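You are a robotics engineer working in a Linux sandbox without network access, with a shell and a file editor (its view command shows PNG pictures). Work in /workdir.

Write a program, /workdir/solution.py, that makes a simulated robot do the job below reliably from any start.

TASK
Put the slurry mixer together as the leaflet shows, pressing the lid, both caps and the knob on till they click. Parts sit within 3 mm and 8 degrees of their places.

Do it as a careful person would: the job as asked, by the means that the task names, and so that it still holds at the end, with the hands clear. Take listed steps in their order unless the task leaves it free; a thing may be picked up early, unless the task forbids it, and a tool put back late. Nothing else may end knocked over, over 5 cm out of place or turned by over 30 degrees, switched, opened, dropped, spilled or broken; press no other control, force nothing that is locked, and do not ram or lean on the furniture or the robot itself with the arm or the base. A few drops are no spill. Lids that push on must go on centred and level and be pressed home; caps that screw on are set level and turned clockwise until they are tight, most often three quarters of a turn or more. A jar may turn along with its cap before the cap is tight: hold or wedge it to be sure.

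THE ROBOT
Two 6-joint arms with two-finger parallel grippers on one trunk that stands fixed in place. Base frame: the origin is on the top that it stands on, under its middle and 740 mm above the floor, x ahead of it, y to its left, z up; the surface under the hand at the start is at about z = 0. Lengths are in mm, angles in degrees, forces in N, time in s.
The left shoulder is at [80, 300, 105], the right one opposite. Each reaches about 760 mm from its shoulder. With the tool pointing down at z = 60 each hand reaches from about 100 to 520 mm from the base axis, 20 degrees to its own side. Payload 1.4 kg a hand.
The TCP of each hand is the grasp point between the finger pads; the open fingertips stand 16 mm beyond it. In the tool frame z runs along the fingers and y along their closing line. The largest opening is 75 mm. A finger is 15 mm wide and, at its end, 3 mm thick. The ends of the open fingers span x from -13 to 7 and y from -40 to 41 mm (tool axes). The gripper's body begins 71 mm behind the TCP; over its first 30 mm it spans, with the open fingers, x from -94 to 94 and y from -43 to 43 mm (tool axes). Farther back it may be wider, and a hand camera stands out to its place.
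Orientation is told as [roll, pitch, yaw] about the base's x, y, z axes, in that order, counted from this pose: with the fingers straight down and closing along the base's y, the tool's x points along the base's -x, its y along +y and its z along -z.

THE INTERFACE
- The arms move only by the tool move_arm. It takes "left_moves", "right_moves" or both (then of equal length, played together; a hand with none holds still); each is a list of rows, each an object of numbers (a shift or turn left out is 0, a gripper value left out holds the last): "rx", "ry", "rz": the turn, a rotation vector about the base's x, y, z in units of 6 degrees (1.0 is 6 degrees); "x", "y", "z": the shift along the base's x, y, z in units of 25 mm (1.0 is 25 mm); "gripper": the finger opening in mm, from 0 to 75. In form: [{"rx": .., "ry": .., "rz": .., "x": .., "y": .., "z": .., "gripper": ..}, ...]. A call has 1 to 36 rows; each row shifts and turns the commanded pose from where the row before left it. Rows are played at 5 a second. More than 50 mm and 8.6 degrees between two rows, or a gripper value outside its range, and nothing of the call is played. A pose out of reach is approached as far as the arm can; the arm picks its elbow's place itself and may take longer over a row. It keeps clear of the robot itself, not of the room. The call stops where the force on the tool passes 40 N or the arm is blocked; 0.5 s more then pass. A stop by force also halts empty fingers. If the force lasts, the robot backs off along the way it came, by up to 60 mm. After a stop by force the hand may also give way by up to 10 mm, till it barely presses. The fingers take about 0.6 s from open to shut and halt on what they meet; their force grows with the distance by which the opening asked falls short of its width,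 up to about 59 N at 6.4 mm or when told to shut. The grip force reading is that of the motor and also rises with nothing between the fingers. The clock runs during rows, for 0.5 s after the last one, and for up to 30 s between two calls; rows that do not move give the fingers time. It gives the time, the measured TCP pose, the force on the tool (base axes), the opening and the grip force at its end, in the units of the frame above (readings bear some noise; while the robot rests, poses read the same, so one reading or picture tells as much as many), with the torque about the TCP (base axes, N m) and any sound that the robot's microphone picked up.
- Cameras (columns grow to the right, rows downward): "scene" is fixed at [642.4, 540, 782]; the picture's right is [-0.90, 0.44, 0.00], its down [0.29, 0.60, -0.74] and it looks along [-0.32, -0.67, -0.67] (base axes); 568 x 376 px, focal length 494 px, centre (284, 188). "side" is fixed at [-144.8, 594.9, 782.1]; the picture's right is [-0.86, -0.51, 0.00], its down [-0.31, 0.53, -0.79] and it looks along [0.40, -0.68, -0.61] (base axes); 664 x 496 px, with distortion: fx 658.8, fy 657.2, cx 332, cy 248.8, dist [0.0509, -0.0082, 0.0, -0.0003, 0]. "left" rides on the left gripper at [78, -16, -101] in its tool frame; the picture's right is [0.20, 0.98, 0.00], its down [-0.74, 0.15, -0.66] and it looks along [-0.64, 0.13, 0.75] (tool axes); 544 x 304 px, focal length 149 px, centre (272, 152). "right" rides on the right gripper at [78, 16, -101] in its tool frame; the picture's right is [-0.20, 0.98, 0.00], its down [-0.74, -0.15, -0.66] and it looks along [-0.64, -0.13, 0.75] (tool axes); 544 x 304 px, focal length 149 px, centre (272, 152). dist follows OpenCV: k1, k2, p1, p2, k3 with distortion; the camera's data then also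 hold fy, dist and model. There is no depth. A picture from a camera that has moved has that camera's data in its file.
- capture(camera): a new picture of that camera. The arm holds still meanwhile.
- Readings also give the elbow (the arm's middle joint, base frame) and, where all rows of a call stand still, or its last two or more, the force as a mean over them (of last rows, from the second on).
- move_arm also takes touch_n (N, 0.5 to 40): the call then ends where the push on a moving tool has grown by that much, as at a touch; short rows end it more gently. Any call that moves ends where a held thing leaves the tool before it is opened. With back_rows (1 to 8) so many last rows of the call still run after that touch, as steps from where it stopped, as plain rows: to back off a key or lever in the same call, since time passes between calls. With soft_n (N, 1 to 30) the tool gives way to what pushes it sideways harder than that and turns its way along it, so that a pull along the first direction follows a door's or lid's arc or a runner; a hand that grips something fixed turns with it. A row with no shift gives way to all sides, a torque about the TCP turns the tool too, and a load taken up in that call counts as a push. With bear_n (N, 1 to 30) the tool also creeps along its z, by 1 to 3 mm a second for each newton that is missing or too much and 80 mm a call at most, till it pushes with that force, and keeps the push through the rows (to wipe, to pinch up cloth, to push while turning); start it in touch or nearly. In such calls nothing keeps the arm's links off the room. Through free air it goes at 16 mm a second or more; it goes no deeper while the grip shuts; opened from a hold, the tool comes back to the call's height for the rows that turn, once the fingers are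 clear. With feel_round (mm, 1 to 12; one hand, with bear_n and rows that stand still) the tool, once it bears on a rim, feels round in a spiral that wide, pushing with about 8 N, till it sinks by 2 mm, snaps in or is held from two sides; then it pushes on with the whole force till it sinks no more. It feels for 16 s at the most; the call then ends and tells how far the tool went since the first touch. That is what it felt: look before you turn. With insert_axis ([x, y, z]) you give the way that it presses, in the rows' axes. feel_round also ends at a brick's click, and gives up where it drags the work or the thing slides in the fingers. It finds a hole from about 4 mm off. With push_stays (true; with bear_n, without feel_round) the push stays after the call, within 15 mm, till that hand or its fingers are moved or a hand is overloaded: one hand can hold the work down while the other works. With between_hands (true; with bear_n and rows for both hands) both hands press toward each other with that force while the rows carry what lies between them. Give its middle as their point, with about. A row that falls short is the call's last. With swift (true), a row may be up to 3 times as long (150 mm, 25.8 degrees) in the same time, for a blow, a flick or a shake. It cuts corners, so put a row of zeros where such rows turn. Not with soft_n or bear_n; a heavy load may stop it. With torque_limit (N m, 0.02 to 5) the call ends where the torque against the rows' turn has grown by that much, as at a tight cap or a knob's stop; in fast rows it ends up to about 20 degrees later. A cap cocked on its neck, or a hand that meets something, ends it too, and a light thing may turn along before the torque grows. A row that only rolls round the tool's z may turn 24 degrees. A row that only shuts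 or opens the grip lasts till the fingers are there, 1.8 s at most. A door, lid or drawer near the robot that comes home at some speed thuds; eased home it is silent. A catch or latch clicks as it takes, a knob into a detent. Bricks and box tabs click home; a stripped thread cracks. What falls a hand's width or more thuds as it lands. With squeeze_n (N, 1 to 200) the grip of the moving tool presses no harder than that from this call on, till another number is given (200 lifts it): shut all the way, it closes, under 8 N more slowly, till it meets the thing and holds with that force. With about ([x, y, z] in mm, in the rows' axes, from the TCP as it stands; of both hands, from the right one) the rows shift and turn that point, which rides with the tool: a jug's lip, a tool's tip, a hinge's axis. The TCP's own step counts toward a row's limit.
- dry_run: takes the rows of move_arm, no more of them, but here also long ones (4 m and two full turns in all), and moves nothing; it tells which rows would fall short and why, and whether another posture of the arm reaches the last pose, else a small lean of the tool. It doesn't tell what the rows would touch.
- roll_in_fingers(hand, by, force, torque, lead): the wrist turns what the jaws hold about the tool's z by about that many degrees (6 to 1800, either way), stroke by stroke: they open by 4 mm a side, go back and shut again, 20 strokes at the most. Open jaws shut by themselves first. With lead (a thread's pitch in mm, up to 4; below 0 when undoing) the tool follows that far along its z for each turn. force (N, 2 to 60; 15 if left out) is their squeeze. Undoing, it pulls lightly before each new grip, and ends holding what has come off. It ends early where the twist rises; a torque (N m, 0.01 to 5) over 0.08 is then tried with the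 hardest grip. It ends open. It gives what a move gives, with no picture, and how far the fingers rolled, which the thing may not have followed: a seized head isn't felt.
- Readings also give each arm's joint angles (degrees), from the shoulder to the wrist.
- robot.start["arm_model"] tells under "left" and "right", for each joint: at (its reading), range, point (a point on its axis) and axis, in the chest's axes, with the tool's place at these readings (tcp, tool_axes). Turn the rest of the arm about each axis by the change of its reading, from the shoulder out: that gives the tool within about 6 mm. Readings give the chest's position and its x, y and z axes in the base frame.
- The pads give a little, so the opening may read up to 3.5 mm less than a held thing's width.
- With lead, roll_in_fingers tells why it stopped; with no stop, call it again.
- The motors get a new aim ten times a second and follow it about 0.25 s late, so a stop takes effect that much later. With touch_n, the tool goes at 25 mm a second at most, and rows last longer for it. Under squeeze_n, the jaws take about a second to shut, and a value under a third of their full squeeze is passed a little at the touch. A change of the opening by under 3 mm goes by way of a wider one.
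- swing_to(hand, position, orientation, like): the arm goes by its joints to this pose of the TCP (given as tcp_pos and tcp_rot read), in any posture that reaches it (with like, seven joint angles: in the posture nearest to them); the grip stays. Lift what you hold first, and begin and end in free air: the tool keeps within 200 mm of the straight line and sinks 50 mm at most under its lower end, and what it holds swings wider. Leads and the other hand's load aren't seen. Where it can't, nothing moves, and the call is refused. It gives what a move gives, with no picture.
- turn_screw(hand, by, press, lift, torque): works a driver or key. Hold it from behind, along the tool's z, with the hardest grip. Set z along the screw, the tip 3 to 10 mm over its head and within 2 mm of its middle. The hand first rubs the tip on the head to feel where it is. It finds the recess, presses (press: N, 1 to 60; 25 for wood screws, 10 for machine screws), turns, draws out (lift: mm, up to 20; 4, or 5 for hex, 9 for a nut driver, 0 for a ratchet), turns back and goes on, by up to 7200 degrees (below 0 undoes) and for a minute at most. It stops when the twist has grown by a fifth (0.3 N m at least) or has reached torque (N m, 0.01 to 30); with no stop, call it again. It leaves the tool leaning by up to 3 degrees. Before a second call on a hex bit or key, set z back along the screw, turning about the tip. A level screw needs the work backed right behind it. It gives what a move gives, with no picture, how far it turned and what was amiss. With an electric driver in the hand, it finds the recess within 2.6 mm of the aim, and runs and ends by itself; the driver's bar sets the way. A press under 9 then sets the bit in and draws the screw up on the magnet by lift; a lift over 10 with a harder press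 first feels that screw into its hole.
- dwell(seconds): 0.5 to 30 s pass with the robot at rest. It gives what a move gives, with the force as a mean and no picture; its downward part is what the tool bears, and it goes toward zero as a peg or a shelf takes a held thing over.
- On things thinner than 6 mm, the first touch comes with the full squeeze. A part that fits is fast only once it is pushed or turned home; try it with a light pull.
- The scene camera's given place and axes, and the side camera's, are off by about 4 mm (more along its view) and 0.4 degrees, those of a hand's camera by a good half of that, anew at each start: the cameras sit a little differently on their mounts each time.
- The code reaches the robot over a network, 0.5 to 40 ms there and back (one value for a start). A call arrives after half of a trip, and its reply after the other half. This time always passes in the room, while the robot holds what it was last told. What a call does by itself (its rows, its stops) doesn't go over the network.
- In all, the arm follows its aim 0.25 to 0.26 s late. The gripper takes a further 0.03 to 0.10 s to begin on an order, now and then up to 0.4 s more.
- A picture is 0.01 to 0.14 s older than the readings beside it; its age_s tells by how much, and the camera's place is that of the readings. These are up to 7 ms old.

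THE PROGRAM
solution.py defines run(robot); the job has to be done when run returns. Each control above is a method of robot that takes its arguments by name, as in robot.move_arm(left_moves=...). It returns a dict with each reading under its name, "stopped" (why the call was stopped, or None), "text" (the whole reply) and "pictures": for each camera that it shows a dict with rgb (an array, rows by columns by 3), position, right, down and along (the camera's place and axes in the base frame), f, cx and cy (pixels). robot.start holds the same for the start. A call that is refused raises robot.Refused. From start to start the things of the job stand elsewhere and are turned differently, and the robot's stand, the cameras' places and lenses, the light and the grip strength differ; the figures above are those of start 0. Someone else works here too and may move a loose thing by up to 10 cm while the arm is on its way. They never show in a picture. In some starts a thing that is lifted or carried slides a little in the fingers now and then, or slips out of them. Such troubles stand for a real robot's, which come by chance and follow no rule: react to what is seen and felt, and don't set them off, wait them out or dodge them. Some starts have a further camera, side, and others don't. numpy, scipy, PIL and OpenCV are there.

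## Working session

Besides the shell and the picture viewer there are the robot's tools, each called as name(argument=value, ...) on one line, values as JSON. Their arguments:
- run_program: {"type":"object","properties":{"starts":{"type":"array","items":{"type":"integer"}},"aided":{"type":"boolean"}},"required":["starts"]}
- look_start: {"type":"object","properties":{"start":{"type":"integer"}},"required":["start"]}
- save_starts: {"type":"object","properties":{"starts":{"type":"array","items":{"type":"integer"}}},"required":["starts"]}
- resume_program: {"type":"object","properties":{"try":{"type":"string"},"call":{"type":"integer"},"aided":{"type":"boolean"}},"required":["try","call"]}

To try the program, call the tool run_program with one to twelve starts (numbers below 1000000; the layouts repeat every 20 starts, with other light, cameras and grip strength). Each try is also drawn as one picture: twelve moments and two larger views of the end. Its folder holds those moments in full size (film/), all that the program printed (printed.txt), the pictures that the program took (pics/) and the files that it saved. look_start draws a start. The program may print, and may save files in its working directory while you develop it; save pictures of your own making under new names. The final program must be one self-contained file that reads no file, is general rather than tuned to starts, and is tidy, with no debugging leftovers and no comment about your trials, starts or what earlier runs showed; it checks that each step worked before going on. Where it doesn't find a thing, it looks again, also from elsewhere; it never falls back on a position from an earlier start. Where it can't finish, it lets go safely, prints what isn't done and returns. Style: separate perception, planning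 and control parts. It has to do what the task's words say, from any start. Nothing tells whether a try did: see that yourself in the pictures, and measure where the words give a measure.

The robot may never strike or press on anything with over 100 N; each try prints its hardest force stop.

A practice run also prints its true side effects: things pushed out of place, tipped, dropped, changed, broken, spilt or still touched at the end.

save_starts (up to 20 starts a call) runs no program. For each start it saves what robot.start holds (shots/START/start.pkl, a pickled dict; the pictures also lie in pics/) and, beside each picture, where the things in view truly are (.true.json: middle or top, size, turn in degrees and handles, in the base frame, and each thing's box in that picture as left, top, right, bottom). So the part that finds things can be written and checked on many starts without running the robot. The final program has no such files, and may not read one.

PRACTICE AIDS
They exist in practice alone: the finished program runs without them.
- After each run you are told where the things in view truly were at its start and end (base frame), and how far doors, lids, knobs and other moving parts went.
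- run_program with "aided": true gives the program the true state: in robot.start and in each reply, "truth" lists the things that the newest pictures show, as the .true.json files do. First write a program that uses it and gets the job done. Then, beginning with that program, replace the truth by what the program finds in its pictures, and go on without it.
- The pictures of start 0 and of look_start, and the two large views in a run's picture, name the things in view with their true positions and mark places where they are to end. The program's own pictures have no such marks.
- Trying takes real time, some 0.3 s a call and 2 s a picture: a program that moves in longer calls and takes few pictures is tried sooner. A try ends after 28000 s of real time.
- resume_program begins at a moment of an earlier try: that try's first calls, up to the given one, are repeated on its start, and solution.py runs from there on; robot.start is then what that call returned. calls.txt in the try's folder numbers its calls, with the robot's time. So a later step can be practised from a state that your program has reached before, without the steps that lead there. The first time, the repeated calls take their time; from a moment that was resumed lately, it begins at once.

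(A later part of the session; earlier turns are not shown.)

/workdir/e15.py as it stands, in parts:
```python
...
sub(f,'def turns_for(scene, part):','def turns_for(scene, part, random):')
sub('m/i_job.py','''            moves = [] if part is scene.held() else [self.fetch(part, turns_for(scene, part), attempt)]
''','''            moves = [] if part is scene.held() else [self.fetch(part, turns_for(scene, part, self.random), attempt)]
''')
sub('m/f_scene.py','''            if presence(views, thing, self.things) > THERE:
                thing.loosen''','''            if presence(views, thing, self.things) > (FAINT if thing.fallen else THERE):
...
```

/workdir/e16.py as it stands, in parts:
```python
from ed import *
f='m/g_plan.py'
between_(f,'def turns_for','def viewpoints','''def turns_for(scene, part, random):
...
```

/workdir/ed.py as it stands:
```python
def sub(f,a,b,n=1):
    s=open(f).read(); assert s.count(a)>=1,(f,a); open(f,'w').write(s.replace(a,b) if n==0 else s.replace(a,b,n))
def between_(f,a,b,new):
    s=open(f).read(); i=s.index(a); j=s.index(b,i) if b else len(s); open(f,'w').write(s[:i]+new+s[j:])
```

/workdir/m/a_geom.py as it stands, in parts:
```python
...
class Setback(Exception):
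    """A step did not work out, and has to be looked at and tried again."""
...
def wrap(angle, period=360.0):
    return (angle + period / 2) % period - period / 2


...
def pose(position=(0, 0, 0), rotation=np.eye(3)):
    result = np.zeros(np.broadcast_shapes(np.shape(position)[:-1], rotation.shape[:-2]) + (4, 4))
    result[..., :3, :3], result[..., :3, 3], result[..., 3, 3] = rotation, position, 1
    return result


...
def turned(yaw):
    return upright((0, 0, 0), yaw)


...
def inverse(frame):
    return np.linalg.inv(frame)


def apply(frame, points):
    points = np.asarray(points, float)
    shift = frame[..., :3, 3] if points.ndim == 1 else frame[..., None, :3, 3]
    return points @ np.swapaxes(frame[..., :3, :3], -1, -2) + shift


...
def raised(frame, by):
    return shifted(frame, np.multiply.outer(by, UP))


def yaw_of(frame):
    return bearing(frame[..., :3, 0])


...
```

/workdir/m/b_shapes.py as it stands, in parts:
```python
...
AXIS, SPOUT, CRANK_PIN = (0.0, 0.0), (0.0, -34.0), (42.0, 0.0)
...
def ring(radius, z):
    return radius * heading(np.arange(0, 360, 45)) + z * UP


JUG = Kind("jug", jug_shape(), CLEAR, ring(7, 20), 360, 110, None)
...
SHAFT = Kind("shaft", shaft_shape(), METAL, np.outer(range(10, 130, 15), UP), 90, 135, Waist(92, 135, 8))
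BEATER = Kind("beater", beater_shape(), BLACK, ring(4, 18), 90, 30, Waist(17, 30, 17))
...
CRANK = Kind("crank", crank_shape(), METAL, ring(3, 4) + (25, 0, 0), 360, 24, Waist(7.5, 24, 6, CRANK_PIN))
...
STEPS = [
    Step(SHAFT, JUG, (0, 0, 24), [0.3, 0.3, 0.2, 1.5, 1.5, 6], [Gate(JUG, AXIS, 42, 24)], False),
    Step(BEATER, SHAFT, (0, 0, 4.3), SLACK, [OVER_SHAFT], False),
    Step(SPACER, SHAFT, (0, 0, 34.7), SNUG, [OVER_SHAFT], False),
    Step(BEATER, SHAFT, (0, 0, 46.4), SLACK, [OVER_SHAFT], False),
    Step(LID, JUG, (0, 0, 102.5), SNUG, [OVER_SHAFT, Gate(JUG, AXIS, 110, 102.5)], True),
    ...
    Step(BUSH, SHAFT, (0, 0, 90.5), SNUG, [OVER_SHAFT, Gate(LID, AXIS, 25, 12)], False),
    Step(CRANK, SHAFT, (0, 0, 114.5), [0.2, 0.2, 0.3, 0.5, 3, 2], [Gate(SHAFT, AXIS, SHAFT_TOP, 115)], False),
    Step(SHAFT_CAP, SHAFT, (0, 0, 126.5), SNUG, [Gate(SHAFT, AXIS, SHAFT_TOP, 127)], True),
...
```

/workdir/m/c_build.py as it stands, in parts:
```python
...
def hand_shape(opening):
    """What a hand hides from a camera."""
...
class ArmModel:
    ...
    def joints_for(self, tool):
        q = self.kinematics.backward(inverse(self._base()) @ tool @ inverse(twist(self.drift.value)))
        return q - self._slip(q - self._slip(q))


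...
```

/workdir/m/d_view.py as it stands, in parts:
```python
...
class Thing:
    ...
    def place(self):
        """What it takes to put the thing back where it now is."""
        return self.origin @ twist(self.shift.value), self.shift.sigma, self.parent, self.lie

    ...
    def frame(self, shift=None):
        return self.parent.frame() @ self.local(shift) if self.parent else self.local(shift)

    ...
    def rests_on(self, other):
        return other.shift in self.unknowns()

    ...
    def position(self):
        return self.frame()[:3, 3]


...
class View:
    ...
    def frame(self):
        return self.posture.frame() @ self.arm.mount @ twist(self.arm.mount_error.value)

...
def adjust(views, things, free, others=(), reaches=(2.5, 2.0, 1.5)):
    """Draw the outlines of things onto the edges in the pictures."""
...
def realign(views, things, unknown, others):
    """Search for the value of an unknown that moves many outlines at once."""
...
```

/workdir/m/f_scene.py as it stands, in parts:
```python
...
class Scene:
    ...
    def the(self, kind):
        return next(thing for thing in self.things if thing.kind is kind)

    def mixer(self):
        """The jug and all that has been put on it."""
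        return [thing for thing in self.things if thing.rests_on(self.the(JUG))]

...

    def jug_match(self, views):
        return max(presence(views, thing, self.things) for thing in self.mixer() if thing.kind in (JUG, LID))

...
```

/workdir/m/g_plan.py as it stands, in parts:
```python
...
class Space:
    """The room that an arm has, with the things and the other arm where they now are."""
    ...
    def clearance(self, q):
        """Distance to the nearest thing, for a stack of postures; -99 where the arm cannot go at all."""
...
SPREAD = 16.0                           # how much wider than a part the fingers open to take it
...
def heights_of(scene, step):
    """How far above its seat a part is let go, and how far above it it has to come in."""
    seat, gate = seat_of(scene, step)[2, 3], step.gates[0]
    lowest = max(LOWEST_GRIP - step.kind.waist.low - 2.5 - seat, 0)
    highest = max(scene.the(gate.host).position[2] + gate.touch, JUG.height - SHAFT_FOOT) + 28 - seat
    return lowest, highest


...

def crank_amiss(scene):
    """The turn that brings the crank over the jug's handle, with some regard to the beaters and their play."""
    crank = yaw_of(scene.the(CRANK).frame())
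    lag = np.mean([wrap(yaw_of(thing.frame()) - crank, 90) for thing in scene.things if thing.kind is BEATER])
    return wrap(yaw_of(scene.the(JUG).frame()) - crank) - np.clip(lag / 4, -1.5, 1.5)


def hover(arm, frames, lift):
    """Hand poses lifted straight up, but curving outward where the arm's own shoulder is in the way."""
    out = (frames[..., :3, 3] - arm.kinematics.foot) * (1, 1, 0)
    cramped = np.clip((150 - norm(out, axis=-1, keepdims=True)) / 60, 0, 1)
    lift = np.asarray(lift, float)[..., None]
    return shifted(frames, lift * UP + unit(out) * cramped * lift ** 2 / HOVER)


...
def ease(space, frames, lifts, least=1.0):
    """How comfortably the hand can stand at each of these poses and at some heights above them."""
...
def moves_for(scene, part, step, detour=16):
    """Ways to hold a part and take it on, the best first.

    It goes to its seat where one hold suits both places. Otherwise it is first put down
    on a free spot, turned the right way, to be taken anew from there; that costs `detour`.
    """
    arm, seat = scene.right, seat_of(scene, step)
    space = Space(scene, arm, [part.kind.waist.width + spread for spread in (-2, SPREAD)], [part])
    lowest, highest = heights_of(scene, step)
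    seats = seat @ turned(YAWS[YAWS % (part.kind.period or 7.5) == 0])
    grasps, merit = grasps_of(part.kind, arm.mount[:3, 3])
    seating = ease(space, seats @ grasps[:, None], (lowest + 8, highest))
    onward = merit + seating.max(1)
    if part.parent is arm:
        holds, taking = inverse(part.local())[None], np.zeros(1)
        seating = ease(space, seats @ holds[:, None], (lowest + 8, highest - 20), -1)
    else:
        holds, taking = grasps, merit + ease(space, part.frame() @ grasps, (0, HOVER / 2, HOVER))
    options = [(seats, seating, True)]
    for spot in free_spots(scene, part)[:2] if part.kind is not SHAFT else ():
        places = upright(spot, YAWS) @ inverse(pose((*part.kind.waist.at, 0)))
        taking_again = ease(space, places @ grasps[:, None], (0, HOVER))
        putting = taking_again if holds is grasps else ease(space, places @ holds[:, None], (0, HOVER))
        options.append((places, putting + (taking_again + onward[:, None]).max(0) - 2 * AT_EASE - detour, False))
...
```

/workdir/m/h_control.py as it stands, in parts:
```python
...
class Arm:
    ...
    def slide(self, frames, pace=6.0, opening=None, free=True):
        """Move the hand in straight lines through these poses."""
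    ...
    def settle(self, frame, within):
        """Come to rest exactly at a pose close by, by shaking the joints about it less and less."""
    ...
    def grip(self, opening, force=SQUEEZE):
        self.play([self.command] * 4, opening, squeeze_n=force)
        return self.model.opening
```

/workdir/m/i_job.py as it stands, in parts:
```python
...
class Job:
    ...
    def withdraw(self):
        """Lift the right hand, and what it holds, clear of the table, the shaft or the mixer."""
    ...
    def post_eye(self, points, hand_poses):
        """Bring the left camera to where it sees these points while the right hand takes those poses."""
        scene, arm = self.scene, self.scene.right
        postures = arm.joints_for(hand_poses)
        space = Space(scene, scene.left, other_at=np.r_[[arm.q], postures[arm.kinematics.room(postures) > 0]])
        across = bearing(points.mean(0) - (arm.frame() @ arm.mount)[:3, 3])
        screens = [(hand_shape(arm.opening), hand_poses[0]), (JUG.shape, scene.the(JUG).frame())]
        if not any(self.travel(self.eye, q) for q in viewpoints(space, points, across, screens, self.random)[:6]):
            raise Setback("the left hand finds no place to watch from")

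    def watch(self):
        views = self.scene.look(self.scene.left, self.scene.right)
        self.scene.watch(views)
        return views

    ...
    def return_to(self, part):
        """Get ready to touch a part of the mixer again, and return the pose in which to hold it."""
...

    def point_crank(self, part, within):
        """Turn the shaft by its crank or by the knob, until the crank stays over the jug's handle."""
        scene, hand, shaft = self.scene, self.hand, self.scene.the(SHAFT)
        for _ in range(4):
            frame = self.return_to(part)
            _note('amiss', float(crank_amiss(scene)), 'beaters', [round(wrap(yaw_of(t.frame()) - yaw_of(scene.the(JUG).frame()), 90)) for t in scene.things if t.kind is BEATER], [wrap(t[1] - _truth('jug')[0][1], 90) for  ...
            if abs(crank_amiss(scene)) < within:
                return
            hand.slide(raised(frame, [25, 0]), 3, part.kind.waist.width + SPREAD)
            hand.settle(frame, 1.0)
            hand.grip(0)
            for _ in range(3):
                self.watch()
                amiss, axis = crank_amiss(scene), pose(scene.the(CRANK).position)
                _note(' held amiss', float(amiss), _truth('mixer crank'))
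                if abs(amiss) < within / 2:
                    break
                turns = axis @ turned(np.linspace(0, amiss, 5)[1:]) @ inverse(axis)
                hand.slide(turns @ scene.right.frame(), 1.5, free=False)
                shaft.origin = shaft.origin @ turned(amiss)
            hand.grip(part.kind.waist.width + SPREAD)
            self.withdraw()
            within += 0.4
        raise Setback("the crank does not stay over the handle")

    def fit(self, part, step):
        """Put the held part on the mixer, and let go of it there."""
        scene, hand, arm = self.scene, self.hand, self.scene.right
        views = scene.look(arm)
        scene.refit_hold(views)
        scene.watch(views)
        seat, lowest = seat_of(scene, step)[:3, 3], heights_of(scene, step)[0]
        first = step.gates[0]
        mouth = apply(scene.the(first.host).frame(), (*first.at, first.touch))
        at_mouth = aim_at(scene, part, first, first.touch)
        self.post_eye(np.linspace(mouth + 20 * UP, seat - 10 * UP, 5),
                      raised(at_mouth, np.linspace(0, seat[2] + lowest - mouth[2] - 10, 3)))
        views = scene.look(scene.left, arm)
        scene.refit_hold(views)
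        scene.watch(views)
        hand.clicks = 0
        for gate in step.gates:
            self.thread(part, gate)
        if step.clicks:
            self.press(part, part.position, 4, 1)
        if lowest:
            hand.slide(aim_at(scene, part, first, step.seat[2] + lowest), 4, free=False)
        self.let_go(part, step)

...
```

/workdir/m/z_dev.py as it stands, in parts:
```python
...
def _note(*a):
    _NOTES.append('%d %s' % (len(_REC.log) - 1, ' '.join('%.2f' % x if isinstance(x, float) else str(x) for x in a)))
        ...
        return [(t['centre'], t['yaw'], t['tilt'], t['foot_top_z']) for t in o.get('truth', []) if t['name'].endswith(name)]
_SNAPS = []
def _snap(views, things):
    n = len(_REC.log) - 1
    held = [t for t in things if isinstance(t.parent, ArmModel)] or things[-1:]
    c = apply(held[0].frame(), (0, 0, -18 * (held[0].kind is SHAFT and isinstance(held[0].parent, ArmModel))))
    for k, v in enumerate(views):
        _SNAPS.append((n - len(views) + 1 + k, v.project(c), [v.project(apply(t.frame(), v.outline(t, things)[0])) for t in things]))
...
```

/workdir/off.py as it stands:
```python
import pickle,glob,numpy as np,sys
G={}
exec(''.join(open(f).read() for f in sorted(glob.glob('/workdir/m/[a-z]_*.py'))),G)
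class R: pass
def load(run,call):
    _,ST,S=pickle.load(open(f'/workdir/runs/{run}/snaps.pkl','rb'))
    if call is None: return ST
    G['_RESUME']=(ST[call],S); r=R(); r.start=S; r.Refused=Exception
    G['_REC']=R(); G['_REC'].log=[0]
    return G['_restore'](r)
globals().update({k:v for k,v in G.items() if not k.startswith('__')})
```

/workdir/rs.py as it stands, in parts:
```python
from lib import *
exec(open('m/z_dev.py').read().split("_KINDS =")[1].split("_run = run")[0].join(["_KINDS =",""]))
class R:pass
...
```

View /workdir/v/a.png

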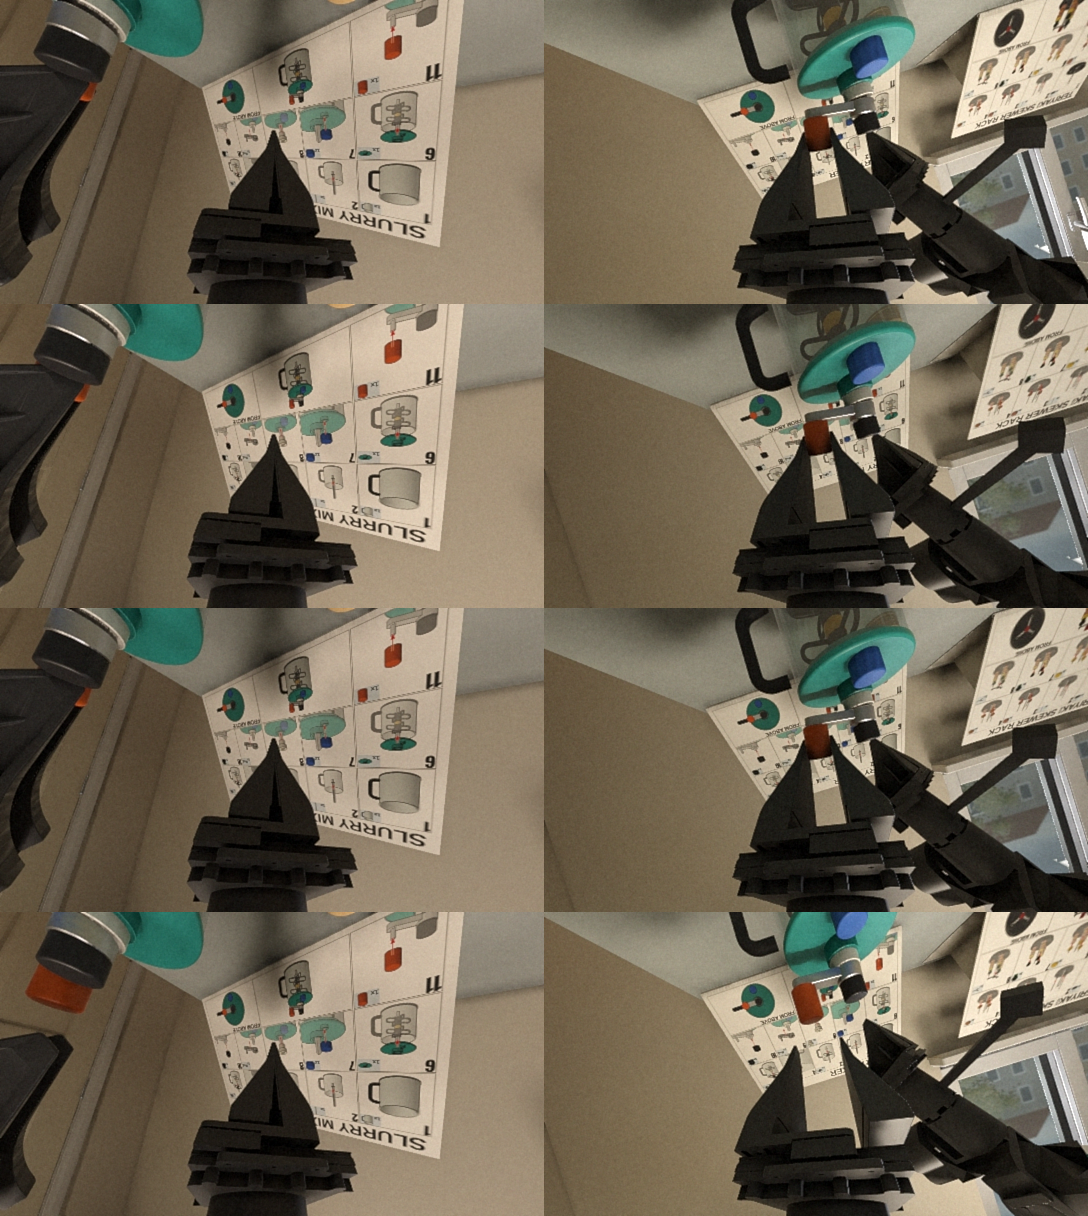

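```bash
cd /workdir && cat ed.py && python3 - <<'E'
from ed import *
f='m/g_plan.py'
sub(f,'''    space = Space(scene, arm, [part.kind.waist.width + spread for spread in (-2, SPREAD)], [part])
    lowest, highest = heights_of(scene, step)
''','''    openings = [part.kind.waist.width + spread for spread in (-2, SPREAD)]
    space = Space(scene, arm, openings, [part])
    astride = step.gates[0].host is SHAFT and part.kind.waist.at == AXIS     # the shaft passes between the fingers
    at_seat = Space(scene, arm, openings, [part, scene.the(SHAFT)]) if astride else space
    lowest, highest = heights_of(scene, step)
''')
sub(f,"seating = ease(space, seats @ grasps[:, None]","seating = ease(at_seat, seats @ grasps[:, None]")
sub(f,"seating = ease(space, seats @ holds[:, None]","seating = ease(at_seat, seats @ holds[:, None]")
E
grep -n "^AXIS\|^SPOUT =\|^CRANK_PIN" m/*.py; sed -n 100,119p m/b_shapes.py
cat > t1.py <<'E'
from off import *
for run in ('034_start7700','034_start7701','032_start142','032_start147'):
  ST=load(run,None)
  for c,st in ST.items():
    job=load(run,c); s=job.scene; step=STEPS[st['done']]
    part = next(t for t in s.things if t.kind is step.kind and t not in s.mixer())
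    mv=moves_for(s,part,step); m=mv[0]
    sp=Space(s,s.right,[part.kind.waist.width+d for d in (-2,SPREAD)],[part,s.the(SHAFT)])
    print(run,part.kind.name,len(mv),sum(m.final for m in mv), round(m.score,1),m.final, round(-np.degrees(np.arcsin((part.frame() @ m.hold)[2, 0]))), s.right.joints_for(m.place@m.hold).round(), sp.clearance(s.right.joints_for(raised(m.place@m.hold,heights_of(s,step)[0]+8))[None]).round(1))
E
timeout 500 python3 t1.py
```

```text
def sub(f,a,b,n=1):
    s=open(f).read(); assert s.count(a)>=1,(f,a); open(f,'w').write(s.replace(a,b) if n==0 else s.replace(a,b,n))
def between_(f,a,b,new):
    s=open(f).read(); i=s.index(a); j=s.index(b,i) if b else len(s); open(f,'w').write(s[:i]+new+s[j:])
m/b_shapes.py:107:AXIS, SPOUT, CRANK_PIN = (0.0, 0.0), (0.0, -34.0), (42.0, 0.0)
            nearest = np.minimum(nearest, gap)
        return nearest


SQUARE_HOLE = 9.0
SHAFT_FOOT, SHAFT_TOP = -18.0, 135.0       # from the underside of its collar
LEAFLET_LEAN = rot((0, -60, 0))            # x runs up the sheet, z out of it
AXIS, SPOUT, CRANK_PIN = (0.0, 0.0), (0.0, -34.0), (42.0, 0.0)


def jug_shape():
    jug = Shape().circle(47.8, 0.8).circle(44.5, 3.0).circle(47.4, 110.0).circle(44.5, 110.0)
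    jug.line((0, 0, 8), (0, 0, 108), 47.4).prism(47 * heading(np.arange(0, 360, 15)), 0.8, 3.0)
    jug.drum(10.1, 3.0, 23.7).circle(4.5, 23.7).bulk(48, 0, 110, bore=44.5)
    jug.line((79.4, 0, 42), (79.4, 0, 84), 5.6)
    for z in (26.4, 96.6):
        jug.line((52, 0, z), (68, 0, z), 5.6).solid(list(itertools.product((48, 78), (-4, 4), (z - 4, z + 4))))
    for x in (55, 67, 79):
        jug.bulk(8, 20, 103, (x, 0))
    return jug.prism(6 * heading(np.arange(0, 360, 45)) + (79.4, 0, 0), 30, 93)
034_start7700 shaft 6 6 36.3 True 50 [  8. -35. 133.  54.  47. -54.] [30.]
034_start7700 beater 381 61 49.2 True 30 [ 34. -31. 142.  38.  90.  -2.] [19.9]
034_start7700 spacer 70 35 45.4 True 35 [ 47. -30. 139.  44. 116.  41.] [19.2]
034_start7700 beater 312 76 47.7 True 30 [ 35. -31. 132.  47.  93.   3.] [21.8]
034_start7700 lid 893 91 46.8 True 25 [ 34. -26. 122.  57.  90.  -2.] [24.6]
034_start7700 spout cap 805 247 41.3 True 25 [ 47. -29. 123.  62. 101.  23.] [6.5]
034_start7700 bush 1022 210 47.4 True 25 [ 34. -25. 119.  60.  88.  -6.] [10.1]
034_start7700 crank 764 0 26.2 False 15 [ 77.   8. 117.  57. 105.  99.] [27.5]
034_start7700 shaft cap 875 239 49.4 True 25 [ 34. -24. 113.  65.  90.  -3.] [10.6]
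034_start7700 knob 817 119 45.2 True 25 [ 26. -30. 116.  69.  90.  -2.] [7.7]
034_start7701 shaft 9 9 43.2 True 40 [ 40.  -6. 113.  41. 113.  35.] [33.7]
034_start7701 shaft 9 9 43.2 True 40 [ 40.  -6. 113.  41. 113.  35.] [33.7]
034_start7701 beater 264 44 48.8 True 25 [ 31.   5. 114.  36.  86.  -4.] [21.4]
034_start7701 spacer 710 154 49.1 True 25 [ 30.   4. 112.  39.  84.  -7.] [21.4]
034_start7701 beater 471 71 47.9 True 25 [ 30.   3. 106.  46.  85.  -5.] [21.4]
034_start7701 lid 864 66 47.1 True 25 [ 33.   3. 100.  53.  96.  19.] [24.6]
034_start7701 spout cap 1032 304 42.2 True 25 [ 35.  -4. 107.  52.  90.   6.] [6.5]
034_start7701 bush 554 104 48.4 True 25 [30.  3. 97. 55. 84. -7.] [10.2]
034_start7701 crank 636 82 48.0 True 25 [24. -1. 96. 59. 87. -2.] [26.6]
034_start7701 shaft cap 705 163 48.7 True 25 [31.  3. 92. 60. 90.  6.] [10.]
034_start7701 knob 339 61 35.9 True 45 [ 26. -18. 118.  35.  91.   4.] [6.8]
032_start142 shaft 5 5 46.7 True 40 [ 17.   7. 103.  36.  86.  -5.] [33.7]
032_start142 beater 452 50 46.2 True 35 [ 24.  16. 104.  35. 110.  32.] [19.]
032_start142 spacer 115 3 19.4 False 0 [ 14.  10. 119.  55.  91.  75.] [46.7]
032_start142 beater 265 47 44.9 True 35 [ 22.  13.  99.  40. 104.  21.] [18.9]
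032_start142 lid 584 64 48.3 True 30 [ 21.  16.  87.  53. 100.  17.] [24.7]
032_start142 spout cap 706 98 42.2 True 25 [19. 29. 68. 63. 91.  3.] [6.5]
032_start142 bush 980 160 48.3 True 30 [17. 16. 85. 54. 86. -6.] [10.7]
032_start142 crank 769 0 26.3 False 20 [   2.    6.  121.   62.   71. -102.] [40.2]
032_start142 shaft cap 1098 166 47.8 True 30 [18. 16. 79. 59. 90.  0.] [9.6]
032_start142 knob 820 72 43.0 True 25 [24. 20. 72. 68. 90.  1.] [7.5]
032_start147 shaft 6 6 47.3 True 35 [ 33.  -7. 112.  38.  96.  11.] [33.7]
032_start147 beater 201 35 46.9 True 25 [ 29.   5. 114.  35.  80. -19.] [21.6]
032_start147 spacer 622 112 46.6 True 25 [ 31.   4. 112.  37.  89.   1.] [21.4]
032_start147 beater 384 70 46.9 True 25 [ 28.   4. 105.  46.  77. -27.] [21.4]
032_start147 lid 804 88 47.4 True 25 [ 31.   2. 101.  50.  90.   3.] [24.6]
032_start147 spout cap 535 155 33.0 True 10 [ 37.  18.  80.  72.  81. -43.] [6.5]
032_start147 bush 22 2 11.6 False -5 [ 10.  12. 114.  56.  92. -36.] [14.8]
032_start147 crank 782 12 33.1 True -20 [  50.   -3.  104.   71.  107. -108.] [26.]
032_start147 shaft cap 981 253 49.2 True 25 [31.  3. 92. 58. 88. -0.] [10.5]
032_start147 knob 1117 253 44.4 True 25 [ 33.  -6. 101.  58.  91.   4.] [7.8]
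```

```bash
cd /workdir && python3 - <<'E'
from ed import *
f='m/g_plan.py'
between_(f,'def crank_amiss','def hover','''def crank_amiss(scene, regard=0.15):
    """The turn that brings the crank in line with the jug's handle; with a regard of one, the beaters instead."""
    crank = yaw_of(scene.the(CRANK).frame())
    lag = np.mean([wrap(yaw_of(thing.frame()) - crank, 90) for thing in scene.things if thing.kind is BEATER])
    return wrap(yaw_of(scene.the(JUG).frame()) - crank) - regard * np.clip(lag, -10, 10)


def works_of(scene):
    """Points that have to be in view to tell how the beaters and the crank are turned."""
    rings = {BEATER: ring(34, 10), CRANK: ring(11, 22) + (*CRANK_PIN, 0)}
    return np.concatenate([apply(thing.frame(), rings[thing.kind]) for thing in scene.things if thing.kind in rings])


''')
f='m/f_scene.py'
sub(f,'''    def jug_match(self, views):''','''    def gauge(self, views):
        """Find how the beaters and the crank lie within their play on the shaft."""
        for thing in self.mixer():
            if thing.kind in (BEATER, CRANK):
                realign(views, [t for t in self.things if t.rests_on(thing)], thing.shift, self.things)
        adjust(views, self.things, [view.arm.drift for view in views] + [thing.shift for thing in self.mixer()])
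        _snap(views, self.mixer()[::-1])

    def jug_match(self, views):''')
f='m/b_shapes.py'
sub(f,"[0.2, 0.2, 0.3, 0.5, 3, 2]","[0.2, 0.2, 0.3, 0.5, 3, 3]")
f='m/i_job.py'
sub(f,"screens = [(hand_shape(arm.opening), hand_poses[0]), (JUG.shape, scene.the(JUG).frame())]",
 "screens = [(hand_shape(arm.opening), hand_poses[0])] + [(t.shape, t.frame()) for t in scene.mixer()]")
between_(f,'    def point_crank','    def fit(self','''    def turn_crank(self, within, *regard):
        """With the crank or its knob in the fingers, turn the shaft by what is seen to be amiss."""
        scene, shaft = self.scene, self.scene.the(SHAFT)
        for _ in range(3):
            scene.gauge(self.watch())
            amiss, axis = crank_amiss(scene, *regard), pose(scene.the(CRANK).position)
            _note(' held amiss', regard, float(amiss), _yaws(scene))
            if abs(amiss) < within:
                return
            turns = axis @ turned(np.linspace(0, amiss, 5)[1:]) @ inverse(axis)
            self.hand.slide(turns @ scene.right.frame(), 1.5, free=False)
            shaft.origin = shaft.origin @ turned(amiss)

    def point_crank(self, part, within):
        """Turn the shaft by its crank or by the knob, until the crank stays over the jug's handle.

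        The crank has play on the shaft. If the beaters are askew, it goes as far as they need and then comes back.
        """
        scene, hand, opening = self.scene, self.hand, part.kind.waist.width + SPREAD
        self.post_eye(works_of(scene), self.return_to(part)[None])
        for attempt in range(5):
            scene.gauge(self.watch())
            _note('amiss', float(crank_amiss(scene)), _yaws(scene))
            askew = attempt < 2 and abs(crank_amiss(scene, 1)) > (2 + attempt) * within
            if abs(crank_amiss(scene)) < within + 0.3 * attempt and not askew:
                return
            frame = part.frame() @ self.holds[part]
            hand.slide(raised(frame, [25, 0]), 3, opening)
            hand.settle(frame, 1.0)
            hand.grip(0)
            if askew:
                self.turn_crank(within, 1)
            self.turn_crank(within / 2)
            hand.grip(opening)
            self.withdraw()
        raise Setback("the crank does not stay over the handle")

''')
f='m/z_dev.py'
sub(f,'_SNAPS = []','''def _yaws(scene):
    j = yaw_of(scene.the(JUG).frame())
    bs = sorted([t for t in scene.things if t.kind is BEATER], key=lambda t: t.position[2])
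    est = [float(wrap(yaw_of(t.frame()) - j, 90)) for t in [scene.the(CRANK), scene.the(SHAFT)] + bs]
    T = {}
    for _, _, o in _REC.log[-2:]:
        for t in o.get('truth', []): T[t['name'] + (str(1 + (t['centre'][2] > 65)) if t['name'] == 'wire beater' else '')] = t['yaw']
    tr = [wrap(T[k] - T['mixer jug'], 90) if k in T and 'mixer jug' in T else 99 for k in ('mixer crank', 'square shaft', 'wire beater1', 'wire beater2', 'beater spacer', 'shaft bush')]
    return 'est c%.1f s%.0f b%.0f %.0f' % tuple(est) + ' | true c%.0f s%.0f b%.0f %.0f sp%.0f bu%.0f' % tuple(tr)
_SNAPS = []''')
E
python3 b.py
```

```text
(no output)
```

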